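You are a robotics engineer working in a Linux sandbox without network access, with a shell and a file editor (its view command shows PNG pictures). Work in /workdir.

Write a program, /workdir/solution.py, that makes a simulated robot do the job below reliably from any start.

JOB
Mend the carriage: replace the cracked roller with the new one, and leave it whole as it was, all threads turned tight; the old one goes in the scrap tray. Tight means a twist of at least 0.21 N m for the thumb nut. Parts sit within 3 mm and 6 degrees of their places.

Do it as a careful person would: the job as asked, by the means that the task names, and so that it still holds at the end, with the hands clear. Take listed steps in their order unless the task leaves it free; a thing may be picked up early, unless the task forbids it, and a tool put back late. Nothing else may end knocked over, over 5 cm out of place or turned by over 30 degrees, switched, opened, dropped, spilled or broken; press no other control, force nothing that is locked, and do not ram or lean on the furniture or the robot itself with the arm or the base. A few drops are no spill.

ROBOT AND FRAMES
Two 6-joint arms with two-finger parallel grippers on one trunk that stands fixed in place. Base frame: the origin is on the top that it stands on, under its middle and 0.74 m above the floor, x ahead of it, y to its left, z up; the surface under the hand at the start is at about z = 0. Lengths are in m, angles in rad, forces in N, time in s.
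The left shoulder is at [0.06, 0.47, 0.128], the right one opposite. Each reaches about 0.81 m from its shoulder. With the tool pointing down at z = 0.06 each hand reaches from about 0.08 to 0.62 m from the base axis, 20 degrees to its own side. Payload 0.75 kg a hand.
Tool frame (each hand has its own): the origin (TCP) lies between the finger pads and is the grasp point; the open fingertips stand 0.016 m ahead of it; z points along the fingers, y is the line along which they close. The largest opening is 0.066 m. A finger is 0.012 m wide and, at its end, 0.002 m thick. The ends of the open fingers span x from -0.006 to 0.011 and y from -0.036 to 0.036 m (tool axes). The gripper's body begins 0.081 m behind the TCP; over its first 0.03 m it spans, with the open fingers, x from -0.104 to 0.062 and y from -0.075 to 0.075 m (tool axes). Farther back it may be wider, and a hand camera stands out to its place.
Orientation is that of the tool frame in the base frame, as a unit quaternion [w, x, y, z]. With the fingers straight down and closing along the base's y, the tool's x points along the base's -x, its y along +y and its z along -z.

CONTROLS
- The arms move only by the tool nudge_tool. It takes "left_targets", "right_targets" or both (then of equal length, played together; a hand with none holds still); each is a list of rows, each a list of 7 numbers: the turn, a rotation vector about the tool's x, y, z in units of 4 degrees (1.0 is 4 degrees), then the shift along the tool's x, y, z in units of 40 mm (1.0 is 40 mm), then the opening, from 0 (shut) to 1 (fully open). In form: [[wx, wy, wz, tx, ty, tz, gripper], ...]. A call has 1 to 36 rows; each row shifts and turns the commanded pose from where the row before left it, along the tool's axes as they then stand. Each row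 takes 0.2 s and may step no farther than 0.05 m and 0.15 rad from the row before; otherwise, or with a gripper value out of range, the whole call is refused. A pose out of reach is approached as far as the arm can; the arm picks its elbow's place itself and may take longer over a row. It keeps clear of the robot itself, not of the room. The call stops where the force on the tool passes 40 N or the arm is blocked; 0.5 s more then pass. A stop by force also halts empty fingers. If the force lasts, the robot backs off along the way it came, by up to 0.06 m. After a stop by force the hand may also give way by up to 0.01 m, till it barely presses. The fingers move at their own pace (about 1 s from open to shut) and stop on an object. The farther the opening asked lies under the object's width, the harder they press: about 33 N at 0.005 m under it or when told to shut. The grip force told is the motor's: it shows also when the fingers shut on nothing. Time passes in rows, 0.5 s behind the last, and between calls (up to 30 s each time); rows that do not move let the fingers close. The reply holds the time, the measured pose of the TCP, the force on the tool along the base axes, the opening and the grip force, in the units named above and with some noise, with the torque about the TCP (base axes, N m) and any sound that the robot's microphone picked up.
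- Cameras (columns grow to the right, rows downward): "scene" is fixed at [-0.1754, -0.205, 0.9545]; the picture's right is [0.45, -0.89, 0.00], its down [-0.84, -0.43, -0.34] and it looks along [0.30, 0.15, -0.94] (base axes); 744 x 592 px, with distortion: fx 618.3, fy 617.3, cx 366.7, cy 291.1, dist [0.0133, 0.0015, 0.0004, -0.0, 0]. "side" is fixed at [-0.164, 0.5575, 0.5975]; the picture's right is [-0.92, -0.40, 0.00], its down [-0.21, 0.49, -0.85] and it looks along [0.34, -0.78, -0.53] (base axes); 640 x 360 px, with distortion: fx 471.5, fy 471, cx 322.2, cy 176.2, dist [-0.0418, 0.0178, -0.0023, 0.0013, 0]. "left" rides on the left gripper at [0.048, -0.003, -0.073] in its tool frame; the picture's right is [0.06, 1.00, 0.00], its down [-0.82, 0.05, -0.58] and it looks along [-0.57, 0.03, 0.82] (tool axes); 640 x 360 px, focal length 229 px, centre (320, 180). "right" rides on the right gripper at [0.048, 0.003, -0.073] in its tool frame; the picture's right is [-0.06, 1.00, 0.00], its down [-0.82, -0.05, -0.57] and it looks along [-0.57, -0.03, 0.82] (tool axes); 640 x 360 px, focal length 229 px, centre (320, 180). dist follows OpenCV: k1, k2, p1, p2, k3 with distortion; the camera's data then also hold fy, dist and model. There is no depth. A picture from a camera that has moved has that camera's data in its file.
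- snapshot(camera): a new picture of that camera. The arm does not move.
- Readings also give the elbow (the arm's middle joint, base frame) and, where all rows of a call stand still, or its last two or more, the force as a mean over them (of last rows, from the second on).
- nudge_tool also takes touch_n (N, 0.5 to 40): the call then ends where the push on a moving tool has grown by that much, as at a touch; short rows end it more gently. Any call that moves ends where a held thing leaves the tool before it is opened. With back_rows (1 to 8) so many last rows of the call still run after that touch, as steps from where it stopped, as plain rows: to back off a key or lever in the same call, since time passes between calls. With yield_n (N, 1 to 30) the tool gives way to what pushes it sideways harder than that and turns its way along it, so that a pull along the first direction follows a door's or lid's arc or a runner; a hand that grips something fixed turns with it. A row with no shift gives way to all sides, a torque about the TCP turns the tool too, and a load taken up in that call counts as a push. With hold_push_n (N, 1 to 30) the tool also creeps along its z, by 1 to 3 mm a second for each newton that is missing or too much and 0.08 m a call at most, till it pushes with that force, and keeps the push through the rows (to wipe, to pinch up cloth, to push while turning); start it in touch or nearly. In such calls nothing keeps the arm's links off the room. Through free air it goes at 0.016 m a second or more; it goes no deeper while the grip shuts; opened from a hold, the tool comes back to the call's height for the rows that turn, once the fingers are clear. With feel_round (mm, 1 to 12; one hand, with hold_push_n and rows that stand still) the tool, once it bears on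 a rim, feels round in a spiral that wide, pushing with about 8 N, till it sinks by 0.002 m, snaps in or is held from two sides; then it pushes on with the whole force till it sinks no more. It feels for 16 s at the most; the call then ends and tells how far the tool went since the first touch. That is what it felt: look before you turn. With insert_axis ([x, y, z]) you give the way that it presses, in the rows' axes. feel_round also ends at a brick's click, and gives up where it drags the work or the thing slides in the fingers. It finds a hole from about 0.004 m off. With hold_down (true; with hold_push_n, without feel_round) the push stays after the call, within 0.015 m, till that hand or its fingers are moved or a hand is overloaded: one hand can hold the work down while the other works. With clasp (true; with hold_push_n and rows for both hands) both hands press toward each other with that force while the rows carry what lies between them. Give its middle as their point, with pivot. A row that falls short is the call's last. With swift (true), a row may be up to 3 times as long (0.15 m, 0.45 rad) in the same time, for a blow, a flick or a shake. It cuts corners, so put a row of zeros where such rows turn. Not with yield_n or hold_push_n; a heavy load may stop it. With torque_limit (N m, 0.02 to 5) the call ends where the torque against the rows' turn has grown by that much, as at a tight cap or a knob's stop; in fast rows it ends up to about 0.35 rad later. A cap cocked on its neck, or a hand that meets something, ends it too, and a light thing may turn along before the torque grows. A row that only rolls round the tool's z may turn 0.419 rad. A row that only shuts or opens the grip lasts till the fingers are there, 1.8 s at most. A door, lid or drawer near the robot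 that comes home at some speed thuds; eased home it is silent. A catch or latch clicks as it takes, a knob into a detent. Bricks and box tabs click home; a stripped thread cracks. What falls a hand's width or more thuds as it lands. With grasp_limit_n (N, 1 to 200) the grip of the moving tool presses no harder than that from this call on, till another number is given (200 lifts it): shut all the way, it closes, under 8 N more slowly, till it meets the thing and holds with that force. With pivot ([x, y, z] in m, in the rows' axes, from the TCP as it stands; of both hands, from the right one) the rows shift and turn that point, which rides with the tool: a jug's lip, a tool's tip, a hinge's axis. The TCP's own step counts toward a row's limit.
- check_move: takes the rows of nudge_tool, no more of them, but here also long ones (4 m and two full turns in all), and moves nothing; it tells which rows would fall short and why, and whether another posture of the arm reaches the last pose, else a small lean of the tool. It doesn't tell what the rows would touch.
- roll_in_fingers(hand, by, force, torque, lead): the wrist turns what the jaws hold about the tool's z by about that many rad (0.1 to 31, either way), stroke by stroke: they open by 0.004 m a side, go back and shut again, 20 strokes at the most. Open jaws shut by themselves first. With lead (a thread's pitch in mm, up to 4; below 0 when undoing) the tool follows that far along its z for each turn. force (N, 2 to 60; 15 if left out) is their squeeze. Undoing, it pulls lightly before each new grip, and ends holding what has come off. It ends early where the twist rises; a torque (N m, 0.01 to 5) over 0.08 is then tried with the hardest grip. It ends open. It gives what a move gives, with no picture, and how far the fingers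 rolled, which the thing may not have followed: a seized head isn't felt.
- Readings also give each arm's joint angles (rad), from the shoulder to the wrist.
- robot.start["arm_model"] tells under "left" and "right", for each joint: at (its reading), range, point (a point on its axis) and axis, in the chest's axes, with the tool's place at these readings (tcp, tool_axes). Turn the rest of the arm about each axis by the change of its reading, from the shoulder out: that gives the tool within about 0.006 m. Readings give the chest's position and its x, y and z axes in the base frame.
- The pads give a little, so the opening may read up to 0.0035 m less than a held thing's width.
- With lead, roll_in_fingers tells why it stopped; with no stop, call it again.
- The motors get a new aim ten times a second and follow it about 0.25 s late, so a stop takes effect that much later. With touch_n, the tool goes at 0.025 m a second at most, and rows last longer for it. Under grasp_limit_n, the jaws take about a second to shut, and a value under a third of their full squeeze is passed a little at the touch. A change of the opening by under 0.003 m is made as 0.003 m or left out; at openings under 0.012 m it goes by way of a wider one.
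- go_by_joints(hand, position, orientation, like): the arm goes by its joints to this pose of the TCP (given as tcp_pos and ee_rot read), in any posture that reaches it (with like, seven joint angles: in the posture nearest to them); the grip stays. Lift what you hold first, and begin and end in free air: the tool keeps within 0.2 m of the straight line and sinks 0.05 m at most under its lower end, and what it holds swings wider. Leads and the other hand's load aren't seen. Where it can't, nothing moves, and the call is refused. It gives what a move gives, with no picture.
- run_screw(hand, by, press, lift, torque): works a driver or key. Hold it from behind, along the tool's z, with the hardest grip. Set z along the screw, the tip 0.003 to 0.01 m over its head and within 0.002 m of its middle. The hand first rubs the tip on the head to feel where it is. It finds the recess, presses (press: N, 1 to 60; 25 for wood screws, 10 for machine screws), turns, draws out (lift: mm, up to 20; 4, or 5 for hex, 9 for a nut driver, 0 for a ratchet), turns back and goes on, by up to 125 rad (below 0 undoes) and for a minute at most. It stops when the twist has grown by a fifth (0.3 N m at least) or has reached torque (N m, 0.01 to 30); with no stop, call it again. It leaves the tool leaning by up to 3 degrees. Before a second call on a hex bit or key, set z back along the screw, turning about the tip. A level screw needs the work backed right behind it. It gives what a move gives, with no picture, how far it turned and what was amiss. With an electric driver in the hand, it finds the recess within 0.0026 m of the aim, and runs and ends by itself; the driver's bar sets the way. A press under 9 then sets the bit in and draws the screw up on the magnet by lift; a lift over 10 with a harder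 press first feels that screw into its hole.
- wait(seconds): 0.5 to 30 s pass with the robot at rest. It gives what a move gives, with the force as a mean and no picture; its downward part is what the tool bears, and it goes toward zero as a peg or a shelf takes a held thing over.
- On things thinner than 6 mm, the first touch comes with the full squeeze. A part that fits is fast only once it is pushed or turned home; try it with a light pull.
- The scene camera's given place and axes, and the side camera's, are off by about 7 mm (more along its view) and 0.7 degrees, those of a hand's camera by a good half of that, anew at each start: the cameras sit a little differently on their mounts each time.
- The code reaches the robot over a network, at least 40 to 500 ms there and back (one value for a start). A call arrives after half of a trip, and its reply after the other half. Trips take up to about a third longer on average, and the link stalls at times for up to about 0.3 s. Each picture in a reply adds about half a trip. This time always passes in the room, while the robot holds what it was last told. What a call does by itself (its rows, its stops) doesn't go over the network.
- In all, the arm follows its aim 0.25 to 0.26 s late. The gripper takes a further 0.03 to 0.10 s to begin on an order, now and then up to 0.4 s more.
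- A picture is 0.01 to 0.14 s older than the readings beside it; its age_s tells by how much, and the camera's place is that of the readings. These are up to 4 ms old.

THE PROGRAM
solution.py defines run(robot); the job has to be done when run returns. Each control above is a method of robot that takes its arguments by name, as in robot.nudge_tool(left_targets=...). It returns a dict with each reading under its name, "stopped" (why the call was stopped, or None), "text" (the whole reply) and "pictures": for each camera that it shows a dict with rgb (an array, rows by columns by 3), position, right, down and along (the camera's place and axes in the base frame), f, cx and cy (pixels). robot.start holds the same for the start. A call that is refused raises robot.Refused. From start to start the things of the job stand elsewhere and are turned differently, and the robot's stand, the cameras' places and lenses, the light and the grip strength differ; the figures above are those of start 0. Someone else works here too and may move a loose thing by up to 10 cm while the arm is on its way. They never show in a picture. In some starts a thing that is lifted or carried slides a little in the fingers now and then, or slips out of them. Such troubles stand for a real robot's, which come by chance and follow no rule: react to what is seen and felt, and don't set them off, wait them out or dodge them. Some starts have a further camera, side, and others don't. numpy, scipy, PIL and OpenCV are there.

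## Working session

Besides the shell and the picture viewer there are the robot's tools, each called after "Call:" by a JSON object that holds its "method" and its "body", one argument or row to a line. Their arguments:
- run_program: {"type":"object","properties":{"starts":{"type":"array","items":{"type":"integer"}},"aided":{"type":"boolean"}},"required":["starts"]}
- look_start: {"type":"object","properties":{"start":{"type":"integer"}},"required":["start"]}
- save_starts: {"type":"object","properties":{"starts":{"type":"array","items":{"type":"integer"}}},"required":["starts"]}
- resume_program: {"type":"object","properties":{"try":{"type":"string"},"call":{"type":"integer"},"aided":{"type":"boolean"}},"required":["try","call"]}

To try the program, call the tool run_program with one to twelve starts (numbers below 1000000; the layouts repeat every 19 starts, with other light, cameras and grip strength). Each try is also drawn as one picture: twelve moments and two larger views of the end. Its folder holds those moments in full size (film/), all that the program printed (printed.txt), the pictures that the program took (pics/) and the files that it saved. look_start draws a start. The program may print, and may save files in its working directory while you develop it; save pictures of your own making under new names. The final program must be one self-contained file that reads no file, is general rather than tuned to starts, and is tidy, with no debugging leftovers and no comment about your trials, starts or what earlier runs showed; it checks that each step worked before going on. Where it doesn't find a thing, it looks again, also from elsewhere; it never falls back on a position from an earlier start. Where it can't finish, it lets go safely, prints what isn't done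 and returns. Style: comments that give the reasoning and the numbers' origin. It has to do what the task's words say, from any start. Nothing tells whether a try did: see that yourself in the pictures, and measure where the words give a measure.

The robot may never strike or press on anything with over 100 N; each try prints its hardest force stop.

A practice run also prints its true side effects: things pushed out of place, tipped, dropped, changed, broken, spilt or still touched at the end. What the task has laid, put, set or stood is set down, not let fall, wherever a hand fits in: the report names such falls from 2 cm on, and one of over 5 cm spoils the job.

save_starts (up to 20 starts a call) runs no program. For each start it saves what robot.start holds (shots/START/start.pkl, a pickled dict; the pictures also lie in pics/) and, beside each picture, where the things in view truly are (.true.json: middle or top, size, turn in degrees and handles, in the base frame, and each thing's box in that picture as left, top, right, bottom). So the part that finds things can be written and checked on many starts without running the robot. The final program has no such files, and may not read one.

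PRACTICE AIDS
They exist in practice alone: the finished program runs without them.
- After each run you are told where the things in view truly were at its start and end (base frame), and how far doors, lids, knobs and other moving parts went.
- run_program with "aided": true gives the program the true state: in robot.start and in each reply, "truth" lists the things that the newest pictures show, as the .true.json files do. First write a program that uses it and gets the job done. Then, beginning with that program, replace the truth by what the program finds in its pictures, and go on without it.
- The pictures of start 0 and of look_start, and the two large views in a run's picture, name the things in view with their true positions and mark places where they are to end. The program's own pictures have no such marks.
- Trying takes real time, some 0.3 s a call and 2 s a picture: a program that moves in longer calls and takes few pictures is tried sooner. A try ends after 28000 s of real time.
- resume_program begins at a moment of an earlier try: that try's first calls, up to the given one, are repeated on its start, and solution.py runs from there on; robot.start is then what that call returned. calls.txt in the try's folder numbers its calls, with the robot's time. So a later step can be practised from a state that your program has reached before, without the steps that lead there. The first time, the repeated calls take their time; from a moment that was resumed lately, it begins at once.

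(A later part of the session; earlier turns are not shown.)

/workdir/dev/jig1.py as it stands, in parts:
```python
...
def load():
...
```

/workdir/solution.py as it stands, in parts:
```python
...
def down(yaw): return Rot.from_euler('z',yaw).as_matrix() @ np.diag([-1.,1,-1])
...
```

```bash
cd /workdir; mkdir -p src; cat > src/10_geometry.py <<'EOF'
import cv2
import numpy as np
from scipy.ndimage import gaussian_filter1d, uniform_filter1d
from scipy.spatial.transform import Rotation

MM = 0.001
DEG = np.pi / 180


# ---------------------------------------------------------------- rigid poses (4 x 4 matrices)

def pose(rotation=np.eye(3), position=(0, 0, 0)):
    matrix = np.eye(4)
    matrix[:3, :3] = rotation
    matrix[:3, 3] = position
    return matrix


def inverse(matrix):
    return pose(matrix[:3, :3].T, -matrix[:3, :3].T @ matrix[:3, 3])


def apply(matrix, points):
    return np.asarray(points) @ matrix[:3, :3].T + matrix[:3, 3]


def twist(vector):
    """The pose for a rotation vector followed by a shift."""
    return pose(Rotation.from_rotvec(vector[:3]).as_matrix(), vector[3:6])


def untwist(matrix):
    return np.r_[Rotation.from_matrix(matrix[:3, :3]).as_rotvec(), matrix[:3, 3]]


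def upright(x=0.0, y=0.0, z=0.0, yaw=0.0):
    return twist([0, 0, yaw, x, y, z])


def raised(matrix, height):
    return upright(z=height) @ matrix


def pointing_down(x, y, z, yaw):
    """A tool pose with the fingers straight down; at yaw 0 they close along y."""
    return upright(x, y, z, yaw) @ np.diag([-1.0, 1, -1, 1])


def yaw_of(matrix):
    """The turn about the vertical, of an upright part or of a tool that points down."""
    return np.arctan2(-matrix[0, 1], matrix[1, 1])


def tilt_of(matrix):
    return np.arccos(min(1.0, abs(matrix[2, 2])))


def wrapped(angle, period=2 * np.pi):
    return (angle + period / 2) % period - period / 2


def nearest_rotation(matrix):
    left, _, right = np.linalg.svd(matrix)
    return left @ right


def derivative(function, at, step=1e-5):
    value = function(at)
    return np.column_stack([(function(at + step * unit) - value) / step for unit in np.eye(len(at))])


EOF
cat > src/20_picture.py <<'EOF'
# ---------------------------------------------------------------- pictures

class Picture:
    """One picture, with its colours taken relative to the green top.

    Logarithms of colour ratios don't change with shade, and subtracting the top's own ratios
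    removes the camera's colour cast. `red` is log(R/G), `blue` is log(B/G), `light` is log(G).
    """

    def __init__(self, data):
        self.rgb = np.asarray(data["rgb"], np.float32)
        self.focal = np.array([data["f"], data.get("fy", data["f"])])
        self.centre = np.array([data["cx"], data["cy"]]) - 0.5
        self.distortion = data.get("dist")
        axes = np.column_stack([data["right"], data["down"], data["along"]])
        self.given_pose = pose(nearest_rotation(axes), data["position"])

        logs = np.log(cv2.GaussianBlur(self.rgb, (0, 0), 0.8) + 5)
        red, blue, light = logs[..., 0] - logs[..., 1], logs[..., 2] - logs[..., 1], logs[..., 1]
        greenish = (red < -0.05) & (red + blue < -0.15) & (light > np.percentile(light, 90) - 0.9)
        if not greenish.any():
            greenish = light > 0
        self.red, self.blue, self.light = (c - np.median(c[greenish]) for c in (red, blue, light))
        self._maps = {}

    def shows(self, stuff):
        """A map from 0 to 1 of how much each pixel looks like that stuff."""
        if stuff not in self._maps:
            self._maps[stuff] = COLOURS[stuff](self).astype(np.float32)
        return self._maps[stuff]

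    def pixels(self, points):
        """Where points, given in the camera's frame, show."""
        xy = points[..., :2] / np.maximum(points[..., 2:], 1e-3)
        if self.distortion is not None:
            k1, k2, p1, p2, k3 = self.distortion
            x, y = xy[..., :1], xy[..., 1:]
            r2 = np.minimum(x * x + y * y, 1.0)
            xy = xy * (1 + r2 * (k1 + r2 * (k2 + r2 * k3))) + np.concatenate(
                [2 * p1 * x * y + p2 * (r2 + 2 * x * x), 2 * p2 * x * y + p1 * (r2 + 2 * y * y)], -1)
        return xy * self.focal + self.centre

    def covers(self, pixels, margin=4):
        size = np.array(self.rgb.shape[1::-1])
        return ((pixels > margin) & (pixels < size - 1 - margin)).all(-1)


def ramp(values, low, high):
    return np.clip((values - low) / (high - low), 0, 1)


# Measured (red, blue) relative to the top: jig (0.12, 0.31), brass (0.43, -0.6), roller
# (0.67, -0.3), cracked roller (0.37, 0.0), bare metal and paper (0.23, 0.11), rubber and the
# fingers (0.2, 0.2) at a third of the top's brightness, tray (0.9, 0.15).
COLOURS = {
    "top": lambda p: np.exp(-(p.red ** 2 + p.blue ** 2) / (2 * 0.09 ** 2)),
    "jig": lambda p: ramp(p.blue, 0.12, 0.24) * ramp(p.blue - p.red, 0.02, 0.12),
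    "brass": lambda p: ramp(-p.blue, 0.1, 0.25) * ramp(p.red, 0.62, 0.52) * ramp(p.red, 0.1, 0.2),
    "orange": lambda p: ramp(p.red, 0.42, 0.55) * ramp(-p.blue, 0.0, 0.12),
    "brown": lambda p: ramp(p.red, 0.24, 0.32) * ramp(p.red, 0.55, 0.45) * ramp(abs(p.blue), 0.2, 0.12),
    "tray": lambda p: ramp(p.red, 0.45, 0.6) * ramp(p.blue, -0.05, 0.05),
    "pale": lambda p: (np.exp(-((p.red - 0.23) ** 2 + (p.blue - 0.12) ** 2) / (2 * 0.1 ** 2))
                       * ramp(p.light, -0.9, -0.5)),
    "dark": lambda p: ramp(p.light, -0.45, -0.8) * (1 - p.shows("top")),
}


def sample(image, pixels):
    flat = pixels.astype(np.float32).reshape(len(pixels), -1, 2)
    values = cv2.remap(image, flat[..., 0], flat[..., 1], cv2.INTER_LINEAR,
                       borderMode=cv2.BORDER_REPLICATE)
    return values.reshape(pixels.shape[:-1] + image.shape[2:])


def find_edges(picture, pixels, normals, reach, side=None):
    """Looks along each normal for an edge; returns its offset in pixels and whether there is one.

    `side` is a map that is +1 behind the edge and -1 before it. It picks the edge, and the
    steepest change of colour next to that gives its place to a fraction of a pixel.
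    """
    steps = np.arange(-reach - 4, reach + 4.01, 0.5)
    probes = pixels[:, None] + normals[:, None] * steps[:, None]
    slope = np.linalg.norm(gaussian_filter1d(sample(picture.rgb, probes), 1.6, axis=1, order=1), axis=2)
    allowed = np.broadcast_to(abs(steps) <= reach, slope.shape)
    found = np.ones(len(pixels), bool)
    if side is not None:
        smooth = uniform_filter1d(sample(side, probes), 5, axis=1)
        drop = np.pad(smooth[:, :-10] - smooth[:, 10:], ((0, 0), (5, 5))) * allowed
        found = drop.max(1) > 0.7
        allowed = abs(np.arange(len(steps)) - drop.argmax(1)[:, None]) <= 3
    best = np.clip((slope * allowed).argmax(1), 1, len(steps) - 2)
    before, peak, after = (slope[np.arange(len(best)), best + k] for k in (-1, 0, 1))
    found &= (peak >= before) & (peak >= after) & (peak > 1.2)
    return steps[best] + 0.25 * (before - after) / np.minimum(before - 2 * peak + after, -1e-6), found


EOF
cat > src/30_shapes.py <<'EOF'
# ---------------------------------------------------------------- shapes and their edges
# An edge is an array of rows (x, y, z, dx, dy, dz): points with the direction in which the edge
# runs there, anticlockwise round its shape as the camera sees it.

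def segment(start, end, count, span=(0.05, 0.95)):
    start, end = np.asarray(start, float), np.asarray(end, float)
    direction = (end - start) / np.linalg.norm(end - start)
    return np.c_[start + (end - start) * np.linspace(*span, count)[:, None], np.tile(direction, (count, 1))]


def circle(radius, z, count=48):
    turn = np.arange(count) * 2 * np.pi / count
    cos, sin = np.cos(turn), np.sin(turn)
    return np.c_[radius * cos, radius * sin, np.full(count, z), -sin, cos, 0 * turn]


def prism_outline(corners, foot, top, eye, spacing=4 * MM):
    """The outline of a low prism: the foot of the sides that face the eye, the top of the rest."""
    sides = []
    for start, end in zip(np.asarray(corners, float), np.roll(corners, -1, axis=0)):
        run = end - start
        z = foot if (eye[:2] - start) @ (run[1], -run[0]) > 0 else top
        sides.append(segment((*start, z), (*end, z), int(np.linalg.norm(run) / spacing) + 2))
    return np.vstack(sides)


def rectangle(half_x, half_y):
    return [(-half_x, -half_y), (half_x, -half_y), (half_x, half_y), (-half_x, half_y)]


def moved(matrix, edge):
    return np.c_[apply(matrix, edge[:, :3]), edge[:, 3:] @ matrix[:3, :3].T]


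class Solid:
    """A cylinder (size = radius) or a box (size = two half widths) that can hide an edge."""

    def __init__(self, size, foot, top):
        self.size, self.foot, self.top = size, foot, top

    def hides(self, points, eye, margin):
        ray = eye - points
        ray = np.where(abs(ray) < 1e-9, 1e-9, ray)
        ends = [np.array([self.foot - points[:, 2], self.top - points[:, 2]]) / ray[:, 2]]
        if np.isscalar(self.size):
            a, b = (ray[:, :2] ** 2).sum(1), (points[:, :2] * ray[:, :2]).sum(1)
            c = (points[:, :2] ** 2).sum(1) - (self.size + margin) ** 2
            root = np.sqrt(np.maximum(b * b - a * c, 0))
            ends.append(np.array([-b - root, -b + root]) / a)
        else:
            for axis, half in enumerate(np.add(self.size, margin)):
                ends.append(np.array([-half - points[:, axis], half - points[:, axis]]) / ray[:, axis])
        ends = np.sort(ends, axis=1)
        return np.maximum(ends[:, 0].max(0), 0.005) < np.minimum(ends[:, 1].min(0), 1)


class Ring:
    """A roller, buffer or nut. Its frame lies in the middle of its foot."""

    def __init__(self, radius, height, bore, colour):
        self.radius, self.height, self.bore, self.colour = radius, height, bore, colour
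        self.solids = [Solid(radius, 0, height)]

    def edges(self, eye):
        foot = circle(self.radius, 0)
        facing = foot[:, :2] @ eye[:2] > self.radius * (self.radius + 0.2 * np.linalg.norm(eye[:2]))
        return np.vstack([circle(self.radius, self.height), foot[facing],
                          circle(self.bore, self.height, 16)])


class Deck:
    """The plate with the cup in its middle and a hole for each stud."""

    radius, height, plate, colour = 29 * MM, 16 * MM, 7.2 * MM, "pale"
    half = (23.9 * MM, 86.9 * MM)
    solids = [Solid(half, 0, plate), Solid(radius, 0, height)]

    def edges(self, eye):
        outline = prism_outline(rectangle(*self.half), 0, self.plate, eye)
        clear = ~self.solids[1].hides(outline[:, :3], eye, 2 * MM)
        return np.vstack([outline[clear], circle(self.radius, self.height)])


# Sizes and places in the jig's frame (origin on the top under the carriage's middle, y along
# the carriage), measured by fitting these very edges to many close pictures at once.
NUT = Ring(13.9 * MM, 16 * MM, 3.2 * MM, "brass")
BUFFER = Ring(18.9 * MM, 14 * MM, 3.6 * MM, "dark")
ROLLER = Ring(15 * MM, 16 * MM, 4.2 * MM, "orange")
OLD_ROLLER = Ring(15 * MM, 16 * MM, 4.2 * MM, "brown")
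DECK = Deck()
JIG_HALF, JIG_TOP, TAB_HALF, TAB_END = (50.2 * MM, 100.2 * MM), 5.5 * MM, 12.2 * MM, 122.2 * MM
CHASSIS_HALF, CHASSIS_BEVEL = (32.4 * MM, 82.7 * MM), 17.2 * MM
POCKET = Solid((40 * MM, 90 * MM), 7 * MM, 16 * MM)
STUD_Y, STUD_TOP, PIN_TOP = 70 * MM, 64 * MM, 35 * MM
PINS = [(x * MM, y * MM) for x in (-24, 24) for y in (-40, 40)]
ROLLER_SEAT, DECK_SEAT, BUFFER_SEAT, NUT_SEAT = 18 * MM, 36 * MM, 43 * MM, 57 * MM


def jig_outline(eye):
    (x, y), t, end = JIG_HALF, TAB_HALF, TAB_END
    half = [(x, -y), (x, y), (t, y), (t, end), (-t, end), (-t, y)]
    outline = prism_outline(half + [(-a, -b) for a, b in half], 0, JIG_TOP, eye)
    outline[(abs(outline[:, 1]) > y + 1e-4) & (outline[:, 2] > 0), 2] = 3.6 * MM  # the tabs are thinner
    return outline[~POCKET.hides(outline[:, :3], eye, 0)]


# Corners of one finger in the tool's frame, with y counted from its pad: its shoulder, the two
# corners of its tip, its heel, and the rim of its window. Measured like the parts.
FINGER = {name: np.array(corner) * MM for name, corner in {
    "shoulder": (16.46, 21.12, -27.65), "tip": (7.95, 0.58, 16.53), "far tip": (-2.02, 0.18, 15.49),
    "heel": (-25.1, 6.59, -47.93), "w1": (6.74, 6.1, -32.02), "w2": (9.13, 7.03, -43.62),
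    "w3": (23.04, 7.99, -58.29), "w4": (23.14, 7.66, -56.43), "w5": (13.96, 8.04, -56.37)}.items()}
FINGER_EDGES = [("shoulder", "tip", 24, (0.04, 0.96)), ("tip", "far tip", 6, (0.15, 0.85)),
                ("far tip", "heel", 24, (0.04, 0.96)), ("w1", "w2", 8, (0.15, 0.85)),
                ("w2", "w3", 8, (0.1, 0.6)), ("w4", "w5", 8, (0.35, 0.85))]
TIP_AHEAD, TIP_MIDDLE, WIDE_OPEN = 16 * MM, 3 * MM, 66 * MM


def finger_edges(opening):
    one = np.vstack([segment(FINGER[a], FINGER[b], count, span) for a, b, count, span in FINGER_EDGES])
    one[:, 1] += opening / 2
    return np.vstack([one, one * (1, -1, 1, -1, 1, -1)])


def finger_shadow(picture, tool_to_camera, opening):
    """The part of a hand camera's picture that the fingers may cover."""
    corners = np.array([FINGER["heel"], FINGER["far tip"], FINGER["tip"], FINGER["tip"] + (0, 2 * MM, 0),
                        FINGER["shoulder"], (0.018, 0.08, -0.027), (-0.03, 0.08, -0.06), (-0.03, 0.006, -0.06)])
    mask = np.zeros(picture.rgb.shape[:2], np.uint8)
    for sign in (1, -1):
        points = (corners + (0, opening / 2, 0)) * (1, sign, 1)
        cv2.fillPoly(mask, [np.round(picture.pixels(apply(tool_to_camera, points))).astype(np.int32)], 1)
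    return cv2.dilate(mask, np.ones((7, 7), np.uint8)).astype(np.float32)


# ---------------------------------------------------------------- fitting edges to a picture

def project_edge(picture, to_camera, edge):
    """The pixels of an edge's points, and the normals there that point out of the shape."""
    pixels = picture.pixels(apply(to_camera, edge[:, :3]))
    along = picture.pixels(apply(to_camera, edge[:, :3] + 1e-4 * edge[:, 3:])) - pixels
    along /= np.linalg.norm(along, axis=-1, keepdims=True) + 1e-12
    return pixels, np.c_[-along[:, 1], along[:, 0]]


class Fit:
    """Finds the unknowns `state` that lay a model's edges on those of a picture.

    to_camera(state) gives the model's pose in the camera's frame; edges(state, reach) gives its
    edges in view as pairs (edge, side map or None). `spread` is the covariance of the unknowns
    beforehand. Edges are sought within ever smaller reaches, and those that lie far off count
    little, so a partly hidden or shiny outline does no harm.
    """

    EDGE_NOISE = 0.7  # pixels; the scatter is 0.25, but neighbouring points err alike

    def __init__(self, picture, to_camera, edges, spread, reaches, start=None):
        prior = np.linalg.inv(spread)
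        self.state = np.zeros(len(spread)) if start is None else np.array(start, float)
        self.spread, self.share, self.count = spread, 0.0, 0
        for reach in reaches:
            points, seen, normals, expected = [], [], [], 0
            for edge, side in edges(self.state, reach):
                pixels, normal = project_edge(picture, to_camera(self.state), edge)
                shown = picture.covers(pixels)
                if shown.any():
                    offset, found = find_edges(picture, pixels[shown], normal[shown], reach, side)
                    points.append(edge[shown][found, :3])
                    seen.append((pixels[shown] + normal[shown] * offset[:, None])[found])
                    normals.append(normal[shown][found])
                    expected += shown.sum()
            if not points or sum(map(len, points)) < 6:
                self.share, self.count = 0.0, 0
                return
            points, seen, normals = np.vstack(points), np.vstack(seen), np.vstack(normals)

            def misfit(state):
                return ((picture.pixels(apply(to_camera(state), points)) - seen) * normals).sum(1)

            slope = derivative(misfit, self.state)
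            for scale in np.geomspace(reach / 2, reach / 5, 5):
                error = misfit(self.state)
                weighted = slope.T / (1 + (error / scale) ** 2) / self.EDGE_NOISE ** 2
                self.spread = np.linalg.inv(weighted @ slope + prior)
                self.state = self.state - self.spread @ (weighted @ error + prior @ self.state)
            close = abs(misfit(self.state)) < 0.8
            self.count, self.share, self.seen, self.close = close.sum(), close.sum() / expected, seen, close


def best_start(picture, to_camera, edge, side, candidates, width):
    """Of many states, the one whose edge has most of `side` within and least of it without."""
    pixels, normals = project_edge(picture, to_camera(candidates[len(candidates) // 2]), edge)
    pixels = np.array([picture.pixels(apply(to_camera(state), edge[:, :3])) for state in candidates])
    drop = sample(side, pixels - width * normals) - sample(side, pixels + width * normals)
    return candidates[(drop * picture.covers(pixels)).sum(1).argmax()]


def grid(*axes):
    return np.stack(np.meshgrid(*axes, indexing="ij"), -1).reshape(-1, len(axes))


EOF
cat > src/40_arm.py <<'EOF'
# ---------------------------------------------------------------- one arm

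# The hand cameras' stated places in the tool's frame.
STATED_MOUNT = {"left": twist([*np.radians([-28.06, -26.49, 83.65]), 0.0476, -0.0029, -0.0735]),
                "right": twist([*np.radians([-26.86, -28.56, 90.25]), 0.0476, 0.0029, -0.0735])}
JOINTS = [0, 1, 3, 4, 5, 6]  # the third of the seven readings is no joint on this arm
WAIST, SHOULDER, ELBOW, FOREARM, WRIST, ROLL = range(6)
# A joint rests until its command is this far from it (rad; measured by reversing small steps).
FRICTION = np.array([4.5, 11, 9, 8, 5, 7]) * 1e-3
# What the joint offsets don't explain of the true pose: 0.15 degrees and 0.5 mm, as measured.
LOCAL_SPREAD = np.diag(np.r_[[0.15 * DEG] * 3, [0.5 * MM] * 3] ** 2)


class Arm:
    """Moves one hand to true poses in the jig's frame.

    The readings are off by up to 6 degrees, mostly through a fixed offset in each joint. The
    state holds these six offsets, the jig's place in the base frame (x, y, z, yaw) and a small
    local remainder (six numbers). Every picture of the jig improves it, as in a Kalman filter.
    """

    def __init__(self, robot, side, jig):
        self.robot, self.side, self.sign = robot, side, 1 if side == "left" else -1
        model, chest = robot.start["arm_model"][side], np.array(robot.start["chest position"])
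        self.model_angles = np.array(model["at"])[JOINTS]
        self.limits = np.array(model["range"])[JOINTS]
        self.points = np.array(model["point"])[JOINTS] + chest
        self.axes = np.array(model["axis"])[JOINTS]
        self.axes /= np.linalg.norm(self.axes, axis=1, keepdims=True)
        self.model_tool = pose(nearest_rotation(np.transpose(model["tool_axes"])), model["tcp"] + chest)
        self.mount = STATED_MOUNT[side]
        self.state = np.r_[np.zeros(6), jig[:2, 3], 0, yaw_of(jig), np.zeros(6)]
        self.spread = np.diag(np.r_[np.array([2, 0.6, 1, 3, 3, 2]) * DEG, 12 * MM, 12 * MM, 3 * MM, 1 * DEG,
                                    np.zeros(6)] ** 2)
        self.spread[10:, 10:] = LOCAL_SPREAD
        self.grip = WIDE_OPEN
        self.angles = self.model_angles
        self.take_reply(robot.start, lost_aim=True)

    # ---- kinematics

    def forward(self, angles):
        turns = Rotation.from_rotvec(self.axes * (angles - self.model_angles)[:, None]).as_matrix()
        result = np.eye(4)
        for turn, point in zip(turns, self.points):
            result = result @ pose(turn, point - turn @ point)
        return result @ self.model_tool

    def true_pose(self, angles, state=None):
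        state = self.state if state is None else state
        return inverse(upright(*state[6:10])) @ self.forward(angles + state[:6]) @ twist(state[10:])

    @staticmethod
    def solve(kinematics, target, angles):
        """Newton's method for the joint angles; None where the pose is out of reach."""
        for _ in range(30):
            def error(at):
                return untwist(inverse(target) @ kinematics(at))
            if abs(error(angles)).max() < 1e-6:
                return angles
            step = np.linalg.lstsq(derivative(error, angles), error(angles), rcond=1e-3)[0]
            angles = angles - step * min(1, 0.5 / abs(step).max())
        return None

    def angles_for(self, target):
        """Joint angles with the elbow up that give a true pose, or None."""
        toward = apply(upright(*self.state[6:10]), target[:3, 3]) - self.points[WAIST]
        waist = -self.sign * np.arctan2(toward[1], toward[0])
        roll = wrapped(waist + self.sign * (yaw_of(target) + self.state[9]))
        angles = self.solve(self.true_pose, target, np.array([waist, 0.2, 1.6, 0, 1.35, roll]))
        # The margin leaves room for corrections and keeps the elbow from being stretched.
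        margin = np.array([0.2, 0.1, 0.3, 0.2, 0.1, 0.2])
        if angles is None or (angles < self.limits[:, 0] + margin).any() \
                or (angles > self.limits[:, 1] - margin).any():
            return None
        return angles

    @property
    def tool(self):
        return self.true_pose(self.angles)

    @property
    def camera(self):
        return self.tool @ self.mount

    # ---- readings

    def take_reading(self, read_pose, guess):
        before = self.angles
        angles = self.solve(self.forward, read_pose, guess)
        self.angles = guess if angles is None else angles
        # The local remainder belongs to one posture and fades as the joints turn.
        keep = np.exp(-np.linalg.norm(self.angles - before) / 0.4)
        self.state[10:] *= keep
        self.spread[10:] *= keep
        self.spread[:, 10:] *= keep
        self.spread[10:, 10:] += (1 - keep ** 2) * LOCAL_SPREAD
        return self.angles - before

    def take_reply(self, reply, lost_aim=False):
        """lost_aim: the call stopped or steered by itself, and the command is now about here."""
        w, x, y, z = reply[self.side + "_ee_rot"]
        read_pose = pose(Rotation.from_quat([x, y, z, w]).as_matrix(), reply[self.side + "_tcp_pos"])
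        change = self.take_reading(read_pose, np.array(reply[self.side + "_joint angles"])[JOINTS])
        self.opening = reply[self.side + "_opening"]
        self.force = np.array(reply[self.side + "_contact_force"])
        if lost_aim:
            self.aim, self.slack = self.angles.copy(), np.zeros(6)
        return change

    def snapshot(self):
        picture = Picture(self.robot.snapshot(camera=self.side)["pictures"][self.side])
        change = self.take_reading(picture.given_pose @ inverse(STATED_MOUNT[self.side]), self.angles)
        self.slack = np.clip(self.slack - change, -FRICTION, FRICTION)
        picture.fingers = finger_shadow(picture, inverse(self.mount), self.opening)
        return picture

    def calibrate_mount(self, picture):
        """Finds where the camera truly sits from the outline of the open fingers."""
        def to_camera(state):
            return inverse(twist(state) @ STATED_MOUNT[self.side])

        # The fingers are the darkest third of the picture's lower half.
        side = 2 * ramp(picture.light - np.percentile(picture.light[200:], 30), 0.55, 0.2) - 1
        edge = finger_edges(WIDE_OPEN)
        shifts = grid([0], [0], [0], np.linspace(-12, 12, 13), np.linspace(-8, 8, 13), np.linspace(-12, 12, 13))
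        start = best_start(picture, to_camera, edge, side, shifts * MM, 4)
        spread = np.diag(np.r_[[0.2 * DEG] * 3, [5 * MM] * 3] ** 2)
        fit = Fit(picture, to_camera, lambda *_: [(edge, side)], spread, (12, 6, 3, 2), start)
        if fit.share > 0.45:
            self.mount = inverse(to_camera(fit.state))
            picture.fingers = finger_shadow(picture, inverse(self.mount), self.opening)
        return fit.share > 0.45

    # ---- moves

    def play(self, path, **options):
        """Sends the joints along a path of angles, each with the lead that its friction needs."""
        rows, aim, slack, angles = [], self.aim, self.slack, self.angles
        for goal in path:
            turning = abs(goal - angles) > 1e-3
            lead = np.where(turning, np.sign(goal - angles) * FRICTION, slack)
            new_aim = aim + np.where(turning, goal - angles, 0) + lead - slack
            step = untwist(inverse(self.forward(aim)) @ self.forward(new_aim))
            rows.append([*step[:3] / (4 * DEG), *step[3:] / 0.04, self.grip / WIDE_OPEN])
            aim, slack, angles = new_aim, lead, np.where(turning, goal, angles)
        reply = self.robot.nudge_tool(**{self.side + "_targets": np.array(rows).tolist()}, **options)
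        steered = bool(reply["stopped"]) or "hold_push_n" in options
        change = self.take_reply(reply, lost_aim=steered)
        if not steered:
            left_over = np.clip(self.slack + (aim - self.aim) - change, -FRICTION, FRICTION)
            self.slack = np.where((abs(change) > 3e-3) & (change * slack > 0), slack, left_over)
            self.aim = aim
        return reply

    def move(self, *targets, step=25 * MM, **options):
        """Straight lines through true poses; `step` is the length of a row (0.2 s)."""
        path, here, angles = [], self.tool, self.angles
        for target in targets:
            turn = untwist(inverse(here) @ target)[:3]
            # Turn the way that the last joint can go, which may be the long way round.
            goal = self.angles_for(target)
            if goal is not None and abs(self.sign * -(goal[ROLL] - angles[ROLL] - goal[WAIST] + angles[WAIST])
                                        - turn[2]) > np.pi:
                turn *= 1 - 2 * np.pi / np.linalg.norm(turn)
            shift = target[:3, 3] - here[:3, 3]
            count = int(max(np.linalg.norm(shift) / step, np.linalg.norm(turn) / 0.1)) + 1
            # Short last rows let the joints creep up to the goal and not swing past it.
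            shares = np.r_[np.arange(1, count), count - 0.4, count - 0.1, count] / count
            for share in shares if target is targets[-1] else np.arange(1, count + 1) / count:
                between = here @ twist(np.r_[turn * share, 0, 0, 0])
                between[:3, 3] += shift * share
                angles = self.solve(self.true_pose, between, angles)
                if angles is None:
                    raise Trouble(f"the {self.side} arm cannot reach {np.round(target[:3, 3], 3)}")
                path.append(angles)
            here = target
        for first in range(0, len(path), 36):
            reply = self.play(path[first:first + 36], **options)
            if reply["stopped"]:
                break
        return reply

    def settle(self, target, point=(0, 0, 0), within=0.4 * MM, height_within=1.0 * MM, yaw_within=2 * DEG):
        """Brings a point that rides with the tool to where the target pose has it.

        The big joints stick and then jump by a millimetre or two, so the last bit is done with
        the wrist's joints, which have a short lever, and the shoulder, which mostly lifts.
        """
        def error(angles):
            tool = self.true_pose(angles)
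            turn = untwist(pose(target[:3, :3] @ tool[:3, :3].T))[:3]
            return np.r_[turn, apply(target, point) - apply(tool, point)]

        for _ in range(8):
            off = error(self.angles)
            level, high, turned = np.hypot(*off[3:5]), abs(off[5]) > height_within, abs(off[2]) > yaw_within
            if level > 3 * MM or np.hypot(*off[:2]) > 1.2 * DEG:
                joints, wanted = list(range(6)), list(range(6))
            elif level > within or high or turned:
                joints = [FOREARM, WRIST] + [SHOULDER] * high + [ROLL] * turned
                wanted = [3, 4] + [5] * high + [2] * turned
            else:
                return True
            goal = self.angles.copy()
            goal[joints] -= np.linalg.solve(derivative(error, goal)[np.ix_(wanted, joints)], off[wanted])
            count = int(max(np.linalg.norm(off[3:]) / (10 * MM), np.linalg.norm(off[:3]) / 0.05)) + 1
            self.play(np.linspace(self.angles, goal, count + 1)[[*range(1, count + 1), -1]])
        return False

    def set_grip(self, opening, **options):
        self.grip = opening
        return self.play([self.angles] * 2, **options)


class Trouble(Exception):
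    """A step that could not be done."""


EOF
sed -i 's/\[SHOULDER\] \* high + \[ROLL\] \* turned/[SHOULDER] * int(high) + [ROLL] * int(turned)/; s/\[5\] \* high + \[2\] \* turned/[5] * int(high) + [2] * int(turned)/' src/40_arm.py
cat > dev/build.sh <<'EOF'
#!/bin/bash
# usage: build.sh [tail files...]  -> solution.py
cd /workdir; cat $(ls src/[0-8]*.py) "$@" > solution.py; python3 -m py_compile solution.py
EOF
chmod +x dev/build.sh; dev/build.sh; python3 - <<'EOF'
import pickle, numpy as np, time
from solution import *
np.set_printoptions(suppress=True,precision=3,linewidth=200)
class R: pass
for s in (0,6):
    r=R(); r.start=pickle.load(open(f'shots/{s}/start.pkl','rb'))
    for side in ('left','right'):
        a=Arm(r,side,upright(.19,.06,0))
        for yaw in (0,1,-1):
            t=time.time(); print(side,yaw,a.angles_for(pointing_down(0,a.sign*.07,.08,yaw)),time.time()-t)
        t=time.time(); p=Picture(r.start['pictures'][side]); print(a.calibrate_mount(p),(a.mount@inverse(STATED_MOUNT[side]))[:3,3]*1000,time.time()-t)
EOF
```

```text
left 0 [1.206 0.129 1.92  0.001 1.093 1.205] 0.004090785980224609
left 1 [1.206 0.129 1.92  0.001 1.092 2.205] 0.003937721252441406
left -1 [1.206 0.129 1.92  0.    1.093 0.205] 0.004279136657714844
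True [-0.207 -0.155 -3.424] 0.1256880760192871
right 0 [1.295 0.478 1.388 0.001 1.276 1.294] 0.003367185592651367
right 1 [1.296 0.478 1.388 0.    1.277 0.295] 0.0032465457916259766
right -1 [1.295 0.477 1.389 0.001 1.275 2.294] 0.0032258033752441406
True [ 0.654 -1.698 -6.49 ] 0.09915804862976074
left 0 [1.206 0.129 1.919 0.001 1.093 1.205] 0.005210161209106445
left 1 [1.206 0.129 1.92  0.001 1.092 2.205] 0.004284381866455078
left -1 [1.206 0.129 1.919 0.    1.094 0.205] 0.0039424896240234375
True [ 0.389  0.489 -2.374] 0.1023092269897461
right 0 [1.295 0.477 1.388 0.001 1.276 1.294] 0.005075216293334961
right 1 [1.295 0.478 1.388 0.    1.277 0.294] 0.004311084747314453
right -1 [1.295 0.477 1.389 0.001 1.275 2.294] 0.004208564758300781
True [-0.067  1.274  2.584] 0.10104250907897949
```

```bash
cd /workdir; cat > src/50_bench.py <<'EOF'
# ---------------------------------------------------------------- the things on the bench

class Part:
    """A loose part. `pose` is in the jig's frame, or in the tool's while `holder` has it."""

    def __init__(self, name, shape, seat):
        self.name, self.shape, self.seat = name, shape, seat
        self.pose, self.holder, self.seated = seat, None, True

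    def where(self):
        return self.holder.tool @ self.pose if self.holder else self.pose


class Bench:
    """Keeps track of the parts and measures them, and the hands, in the hand cameras' pictures."""

    def __init__(self):
        self.nuts = {s: Part(f"{side} thumb nut", NUT, upright(0, s * STUD_Y, NUT_SEAT))
                     for s, side in ((1, "left"), (-1, "right"))}
        self.buffers = {s: Part(f"{side} buffer", BUFFER, upright(0, s * STUD_Y, BUFFER_SEAT))
                        for s, side in ((1, "left"), (-1, "right"))}
        self.deck = Part("deck", DECK, upright(0, 0, DECK_SEAT))
        self.rollers = [Part("roller", ROLLER, upright(x, y, ROLLER_SEAT)) for x, y in PINS]
        self.parts = [*self.nuts.values(), *self.buffers.values(), self.deck, *self.rollers]

    def in_view(self, picture, camera, edge, own=None, margin=2 * MM):
        """The points of an edge (jig frame) that neither the fingers nor another part hide."""
        pixels = picture.pixels(apply(inverse(camera), edge[:, :3]))
        shown = sample(picture.fingers, pixels) < 0.1
        for part in self.parts:
            if part is not own and part.pose is not None:
                to_part = inverse(part.where())
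                for solid in part.shape.solids:
                    shown &= ~solid.hides(apply(to_part, edge[:, :3]), apply(to_part, camera[:3, 3]), margin)
        return shown

    def look(self, arm):
        """Takes a picture and corrects the arm's true pose by the jig, if enough of it shows."""
        picture = arm.snapshot()
        picture.placed = self.place_camera(arm, picture)
        return picture

    def place_camera(self, arm, picture):
        def camera(change):
            return arm.true_pose(arm.angles, arm.state + change) @ arm.mount

        def to_camera(change):
            return inverse(camera(change))

        side = (picture.shows("jig") - picture.shows("top")) * (1 - picture.fingers)

        def edges(change, reach):
            now = camera(change)
            outline = jig_outline(now[:3, 3])
            found = [(outline[self.in_view(picture, now, outline)], side)]
            if reach <= 3:  # close enough not to mistake one edge for its neighbour
                rim = prism_outline(rectangle(*CHASSIS_HALF), CHASSIS_BEVEL, CHASSIS_BEVEL, now[:3, 3])
                found.append((rim[self.in_view(picture, now, rim)], None))
                for roller in self.rollers:
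                    if roller.seated:
                        rim = moved(roller.pose, circle(ROLLER.radius, ROLLER.height))
                        found.append((rim[self.in_view(picture, now, rim, roller)], None))
            return [(edge, edge_side) for edge, edge_side in found if len(edge)]

        start, reaches = np.zeros(16), (8, 4, 3, 2)
        if arm.spread[WRIST, WRIST] > (1.9 * DEG) ** 2:
            # The first picture: try out the offsets that shift, turn and scale the view most.
            tries = grid(*[np.linspace(-12, 12, 17) * DEG] * 2, np.array([-4, 0, 4]) * DEG, [-0.012, 0, 0.012])
            candidates = np.zeros((len(tries), 16))
            candidates[:, [FOREARM, WRIST, ROLL, 8]] = tries
            outline = jig_outline(arm.camera[:3, 3])
            start, reaches = best_start(picture, to_camera, outline, side, candidates, 4), (14, 10, 6, 4, 3, 2)
        fit = Fit(picture, to_camera, edges, arm.spread, reaches, start)
        picture.fit = fit
        if fit.count < 60 or fit.share < 0.6:
            return False
        arm.state, arm.spread = arm.state + fit.state, fit.spread
        return True

    def measure(self, arm, picture, part, guess, spread, reaches=(6, 4, 3, 2)):
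        """Fits a part's pose (jig frame) near a guess; `spread` is (turns, shifts) in its frame."""
        camera = arm.camera

        def to_camera(change):
            return inverse(camera) @ guess @ twist(change)

        def edges(change, _):
            now = guess @ twist(change)
            edge = part.shape.edges(apply(inverse(now), camera[:3, 3]))
            edge = edge[self.in_view(picture, camera, moved(now, edge), part, 0.5 * MM)]
            return [(edge, None)] if len(edge) else []

        fit = Fit(picture, to_camera, edges, np.diag(np.square(spread)), reaches)
        fit.pose = guess @ twist(fit.state)
        return fit


EOF
cat > dev/devtools.py <<'EOF'
# ---- development helpers (not part of the final program)
import pickle, time
np.set_printoptions(suppress=True, precision=2, linewidth=200)
class Spy:
    def __init__(self, robot):
        self._r = robot; self.start = robot.start; self.Refused = robot.Refused; self.n = 0; self.last = robot.start; self.truth = robot.start.get('truth')
    def __getattr__(self, name):
        f = getattr(self._r, name)
        def call(**kw):
            r = f(**kw); self.n += 1
            if 'truth' in r: self.truth = r['truth']
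            if 't' in r: self.last = r
            if name in ('roll_in_fingers',) or r.get('stopped') or 'feel_round' in kw or 'sound' in r.get('text','') or 'heard' in r.get('text',''):
                extra = {k: v for k, v in r.items() if k not in self.start and k not in ('truth', 'pictures', 'text') and 'allow a turn' not in k}
                print(f"   [{self.n}] {name}", {k: v for k, v in kw.items() if 'targets' not in k}, '->', r.get('stopped'), extra, 't', r.get('t'))
            return r
        return call
def mm(v): return np.round(np.asarray(v) * 1000, 1)
def tilt(T): return np.round(np.degrees(T[:2, 2] * np.sign(T[2, 2])), 1)
def state(arm, tag=''):
    T = arm.tool
    print(f"[{arm.robot.n}] {tag} {arm.side} tcp {mm(T[:3,3])} tilt {tilt(T)} yaw {np.degrees(yaw_of(T)):.1f} open {arm.opening*1000:.1f} F {arm.force} t {arm.robot.last['t']}")
def draw(picture, fits, name):
    im = np.ascontiguousarray(cv2.resize(picture.rgb[..., ::-1], None, fx=2, fy=2, interpolation=cv2.INTER_CUBIC).clip(0, 255).astype(np.uint8))
    for fit in fits:
        if fit is not None and fit.count:
            for u, c in zip(fit.seen, fit.close):
                cv2.circle(im, tuple(np.round(u * 2 + .5).astype(int)), 1, (0, 0, 255) if c else (255, 0, 255), -1)
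    cv2.imwrite(name, im)
def things(robot, name):
    return [(t['centre'], t['yaw'], t['tilt']) for t in robot.truth if t['name'] == name]
EOF
cat > dev/exp1.py <<'EOF'
def run(robot):
    robot = Spy(robot)
    C = np.array(things(robot, 'cup deck')[0][0])
    jig = upright(C[0] + 0.008, C[1] - 0.008, 0)
    bench = Bench()
    arms = {s: Arm(robot, side, jig) for s, side in ((1, 'left'), (-1, 'right'))}
    for s, arm in arms.items():
        arm.calibrate_mount(Picture(robot.start['pictures'][arm.side]))
        arm.move(pointing_down(0.03, s * 0.27, 0.22, -s * 0.8))
    arm = arms[-1]; s = -1
    def look(tag, part=None, guess=None):
        before = arm.tool
        p = bench.look(arm); d = untwist(inverse(before) @ arm.tool)
        state(arm, tag); print('      placed', p.placed, p.fit.count, round(p.fit.share, 2), 'innov', np.degrees(d[:3]), mm(d[3:]))
        f = None
        if part:
            f = bench.measure(arm, p, part, part.where() if guess is None else guess, [3 * DEG, 3 * DEG, 1e-4, 3 * MM, 3 * MM, 3 * MM], (10, 6, 4, 3, 2))
            print('      part', mm(f.pose[:3, 3]), tilt(f.pose), 'in hand', mm((inverse(arm.tool) @ f.pose)[:3, 3]), f.count, round(f.share, 2))
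        draw(p, [p.fit, f], f'v{robot.n:03d}.jpg')
        return p, f
    arm.move(pointing_down(0, s * 0.05, 0.17, -s * np.pi / 2))
    p, _ = look('first'); print(arm.calibrate_mount(p), mm((arm.mount @ inverse(STATED_MOUNT[arm.side]))[:3, 3]), np.degrees(arm.state[:6]), mm(arm.state[6:9]))
    arm.move(pointing_down(-0.02, s * 0.05, 0.14, 0)); look('second'); print(np.degrees(arm.state[:6]), mm(arm.state[6:9]))
    nut = bench.nuts[s]
    T = pointing_down(0, s * STUD_Y, 0.076, -s * np.pi / 2)
    arm.grip = 0.044
    arm.move(raised(T, 0.025)); look('above', nut)
    play = arm.play
    def noisy(*a, **k):
        r = play(*a, **k); state(arm, '  step'); return r
    arm.play = noisy
    print(arm.settle(raised(T, 0.025))); look('settled', nut)
    arm.move(T, step=8 * MM); print(arm.settle(T)); look('down', nut)
    arm.set_grip(0.0); look('shut', nut)
    for k in range(4):
        r = robot.roll_in_fingers(hand=arm.side, by=-12, force=40, lead=-1.0); arm.take_reply(r, True); 
        if k == 0: print(r['text'])
        look('rolled', nut, upright(0, s * STUD_Y, max(NUT_SEAT, arm.tool[2, 3] - 0.019)))
        print(things(robot, 'thumb nut'), things(robot, 'carriage chassis'))
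        if r['stopped']: break
EOF
dev/build.sh dev/devtools.py dev/exp1.py
```

```text
(no output)
```

Call:
{"method": "run_program", "body": {
  "starts": [0],
  "aided": true
}}

```text
start 0: the program ran to its end; ended at 316 s after 37 calls; force stops 0; side effects: none; picture: runs/005_start0/film.png
truly, at the start (base frame, m): roller middle [0.166, 0.1, 0.026], turned -90.0 degrees; roller middle [0.214, 0.1, 0.026], turned -90.0 degrees; roller middle [0.13, -0.077, 0.008], turned -24.0 degrees; roller middle [0.214, 0.02, 0.026], turned -90.0 degrees; cup deck middle [0.19, 0.06, 0.044], turned -90.0 degrees; rubber buffer middle [0.19, 0.13, 0.05], turned -90.0 degrees; rubber buffer middle [0.19, -0.01, 0.05], turned -90.0 degrees; thumb nut middle [0.19, 0.13, 0.065], turned -90.0 degrees; thumb nut middle [0.19, -0.01, 0.065], turned -90.0 degrees; cracked roller middle [0.166, 0.02, 0.026], turned -90.0 degrees; w scrap top [0.105, -0.311, 0.004], turned -115.0 degrees; leaflet middle [0.416, 0.025, 0.133], turned -94.0 degrees; carriage chassis middle [0.19, 0.06, 0.035], turned -90.0 degrees; scrap tray middle [0.105, -0.311, 0.013], turned -115.0 degrees
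truly, at the end (base frame, m): roller middle [0.166, 0.1, 0.026], turned -90.0 degrees; roller middle [0.214, 0.1, 0.026], turned -90.0 degrees; roller middle [0.13, -0.077, 0.008], turned -24.0 degrees; roller middle [0.213, 0.02, 0.026], turned -90.0 degrees; cup deck middle [0.19, 0.06, 0.044], turned -90.0 degrees; rubber buffer middle [0.19, 0.13, 0.05], turned -90.0 degrees; rubber buffer middle [0.19, -0.01, 0.05], turned -87.0 degrees; thumb nut middle [0.19, 0.13, 0.065], turned -90.0 degrees; thumb nut middle [0.19, -0.01, 0.069], turned 26.0 degrees; cracked roller middle [0.166, 0.02, 0.026], turned -90.0 degrees; w scrap top [0.105, -0.311, 0.004], turned -115.0 degrees; carriage chassis middle [0.19, 0.06, 0.035], turned -90.0 degrees; leaflet middle [0.416, 0.025, 0.133], turned -94.0 degrees; scrap tray middle [0.105, -0.311, 0.013], turned -115.0 degrees
, 0.0756]
right_ee_rot: [0.017, 0.878, 0.477, 0.033]
right_contact_force: [-0.8, 0.4, -1.0]
right_mean force: [0.1, -0.17, 0.05]
right_torque: [0.0, 0.0, 0.0]
right_opening: 0.066
right_grasp_force: 0.0
right_joint angles: [1.325, 0.487, 0.0, 1.391, -0.075, 1.244, -2.789]
right_elbow: [0.1071, -0.283, 0.365]
chest position: [0.0001, 0.0001, 0.128]
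chest axes: [[1.0, 0.0, 0.0], [0.0, 1.0, 0.0], [0.0, 0.0, 1.0]]
fingers rolled: -10.297
strokes: 4
[31] rolled right tcp [  0.2 -69.3  77.9] tilt [-0.6 -1. ] yaw -122.9 open 66.0 F [-0.8  0.4 -1. ] t 113.6
      placed True 84 0.91 innov [ 0.17 -0.15  0.  ] [ 1.   0.1 -0.1]
      part [ -0.1 -70.1  58.8] [-0.8  0.3] in hand [-1.3  0.2 19.1] 61 0.76
[([0.19, 0.13, 0.065], -90.0, 0), ([0.19, -0.01, 0.067], 134.0, 0)] [([0.19, 0.06, 0.035], -90.0, 0)]
   [32] roll_in_fingers {'hand': 'right', 'by': -12, 'force': 40, 'lead': -1.0} -> None {'left_mean force': [0.0, -0.07, 0.02], 'right_mean force': [-0.02, 0.13, -0.58], 'fingers rolled': -12.008, 'strokes': 5} t 187.4
[33] rolled right tcp [ -1.5 -71.4  76.5] tilt [-0.  -0.7] yaw -156.9 open 61.2 F [-0.5 -0.6  0.1] t 187.4
      placed True 61 0.66 innov [-0.07 -0.11  0.06] [ 1.  -0.1 -0.6]
      part [ -2.4 -70.9  58.8] [3.9 1.6] in hand [-0.7 -0.7 17.7] 58 0.73
[([0.189, 0.13, 0.065], -90.0, 0), ([0.19, -0.01, 0.068], 99.0, 0)] [([0.19, 0.06, 0.035], -90.0, 0)]
   [34] roll_in_fingers {'hand': 'right', 'by': -12, 'force': 40, 'lead': -1.0} -> None {'left_mean force': [0.1, 0.0, 0.02], 'right_mean force': [0.2, 0.9, 0.25], 'fingers rolled': -12.008, 'strokes': 5} t 259.7
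[35] rolled right tcp [ -0.3 -70.7  78.8] tilt [ 0.  -0.6] yaw 77.2 open 41.3 F [0.2 2.3 0.5] t 259.7
      placed True 108 0.86 innov [-0.05  0.09  0.03] [ 0.3 -0.1 -0.1]
      part [  0.6 -67.6  60.8] [-0.7 -4.7] in hand [-3.  -0.3 18.1] 60 0.76
[([0.19, 0.13, 0.065], -90.0, 0), ([0.19, -0.01, 0.07], 62.0, 0)] [([0.19, 0.06, 0.035], -90.0, 0)]
   [36] roll_in_fingers {'hand': 'right', 'by': -12, 'force': 40, 'lead': -1.0} -> None {'left_mean force': [0.09, 0.06, 0.11], 'right_mean force': [0.16, 1.14, 0.49], 'fingers rolled': -12.008, 'strokes': 5} t 315.6
[37] rolled right tcp [ -0.7 -71.2  84. ] tilt [-0.  -0.3] yaw -137.9 open 41.3 F [0.7 1.1 0. ] t 315.6
      placed True 81 0.92 innov [ 0.2  -0.08 -0.14] [ 1.   0.5 -0.2]
      part [ -1.6 -71.7  59.5] [2.6 2.8] in hand [-1.1 -0.2 24.5] 60 0.75
[([0.19, 0.13, 0.065], -90.0, 0), ([0.19, -0.01, 0.069], 26.0, 0)] [([0.19, 0.06, 0.035], -90.0, 0)]
```

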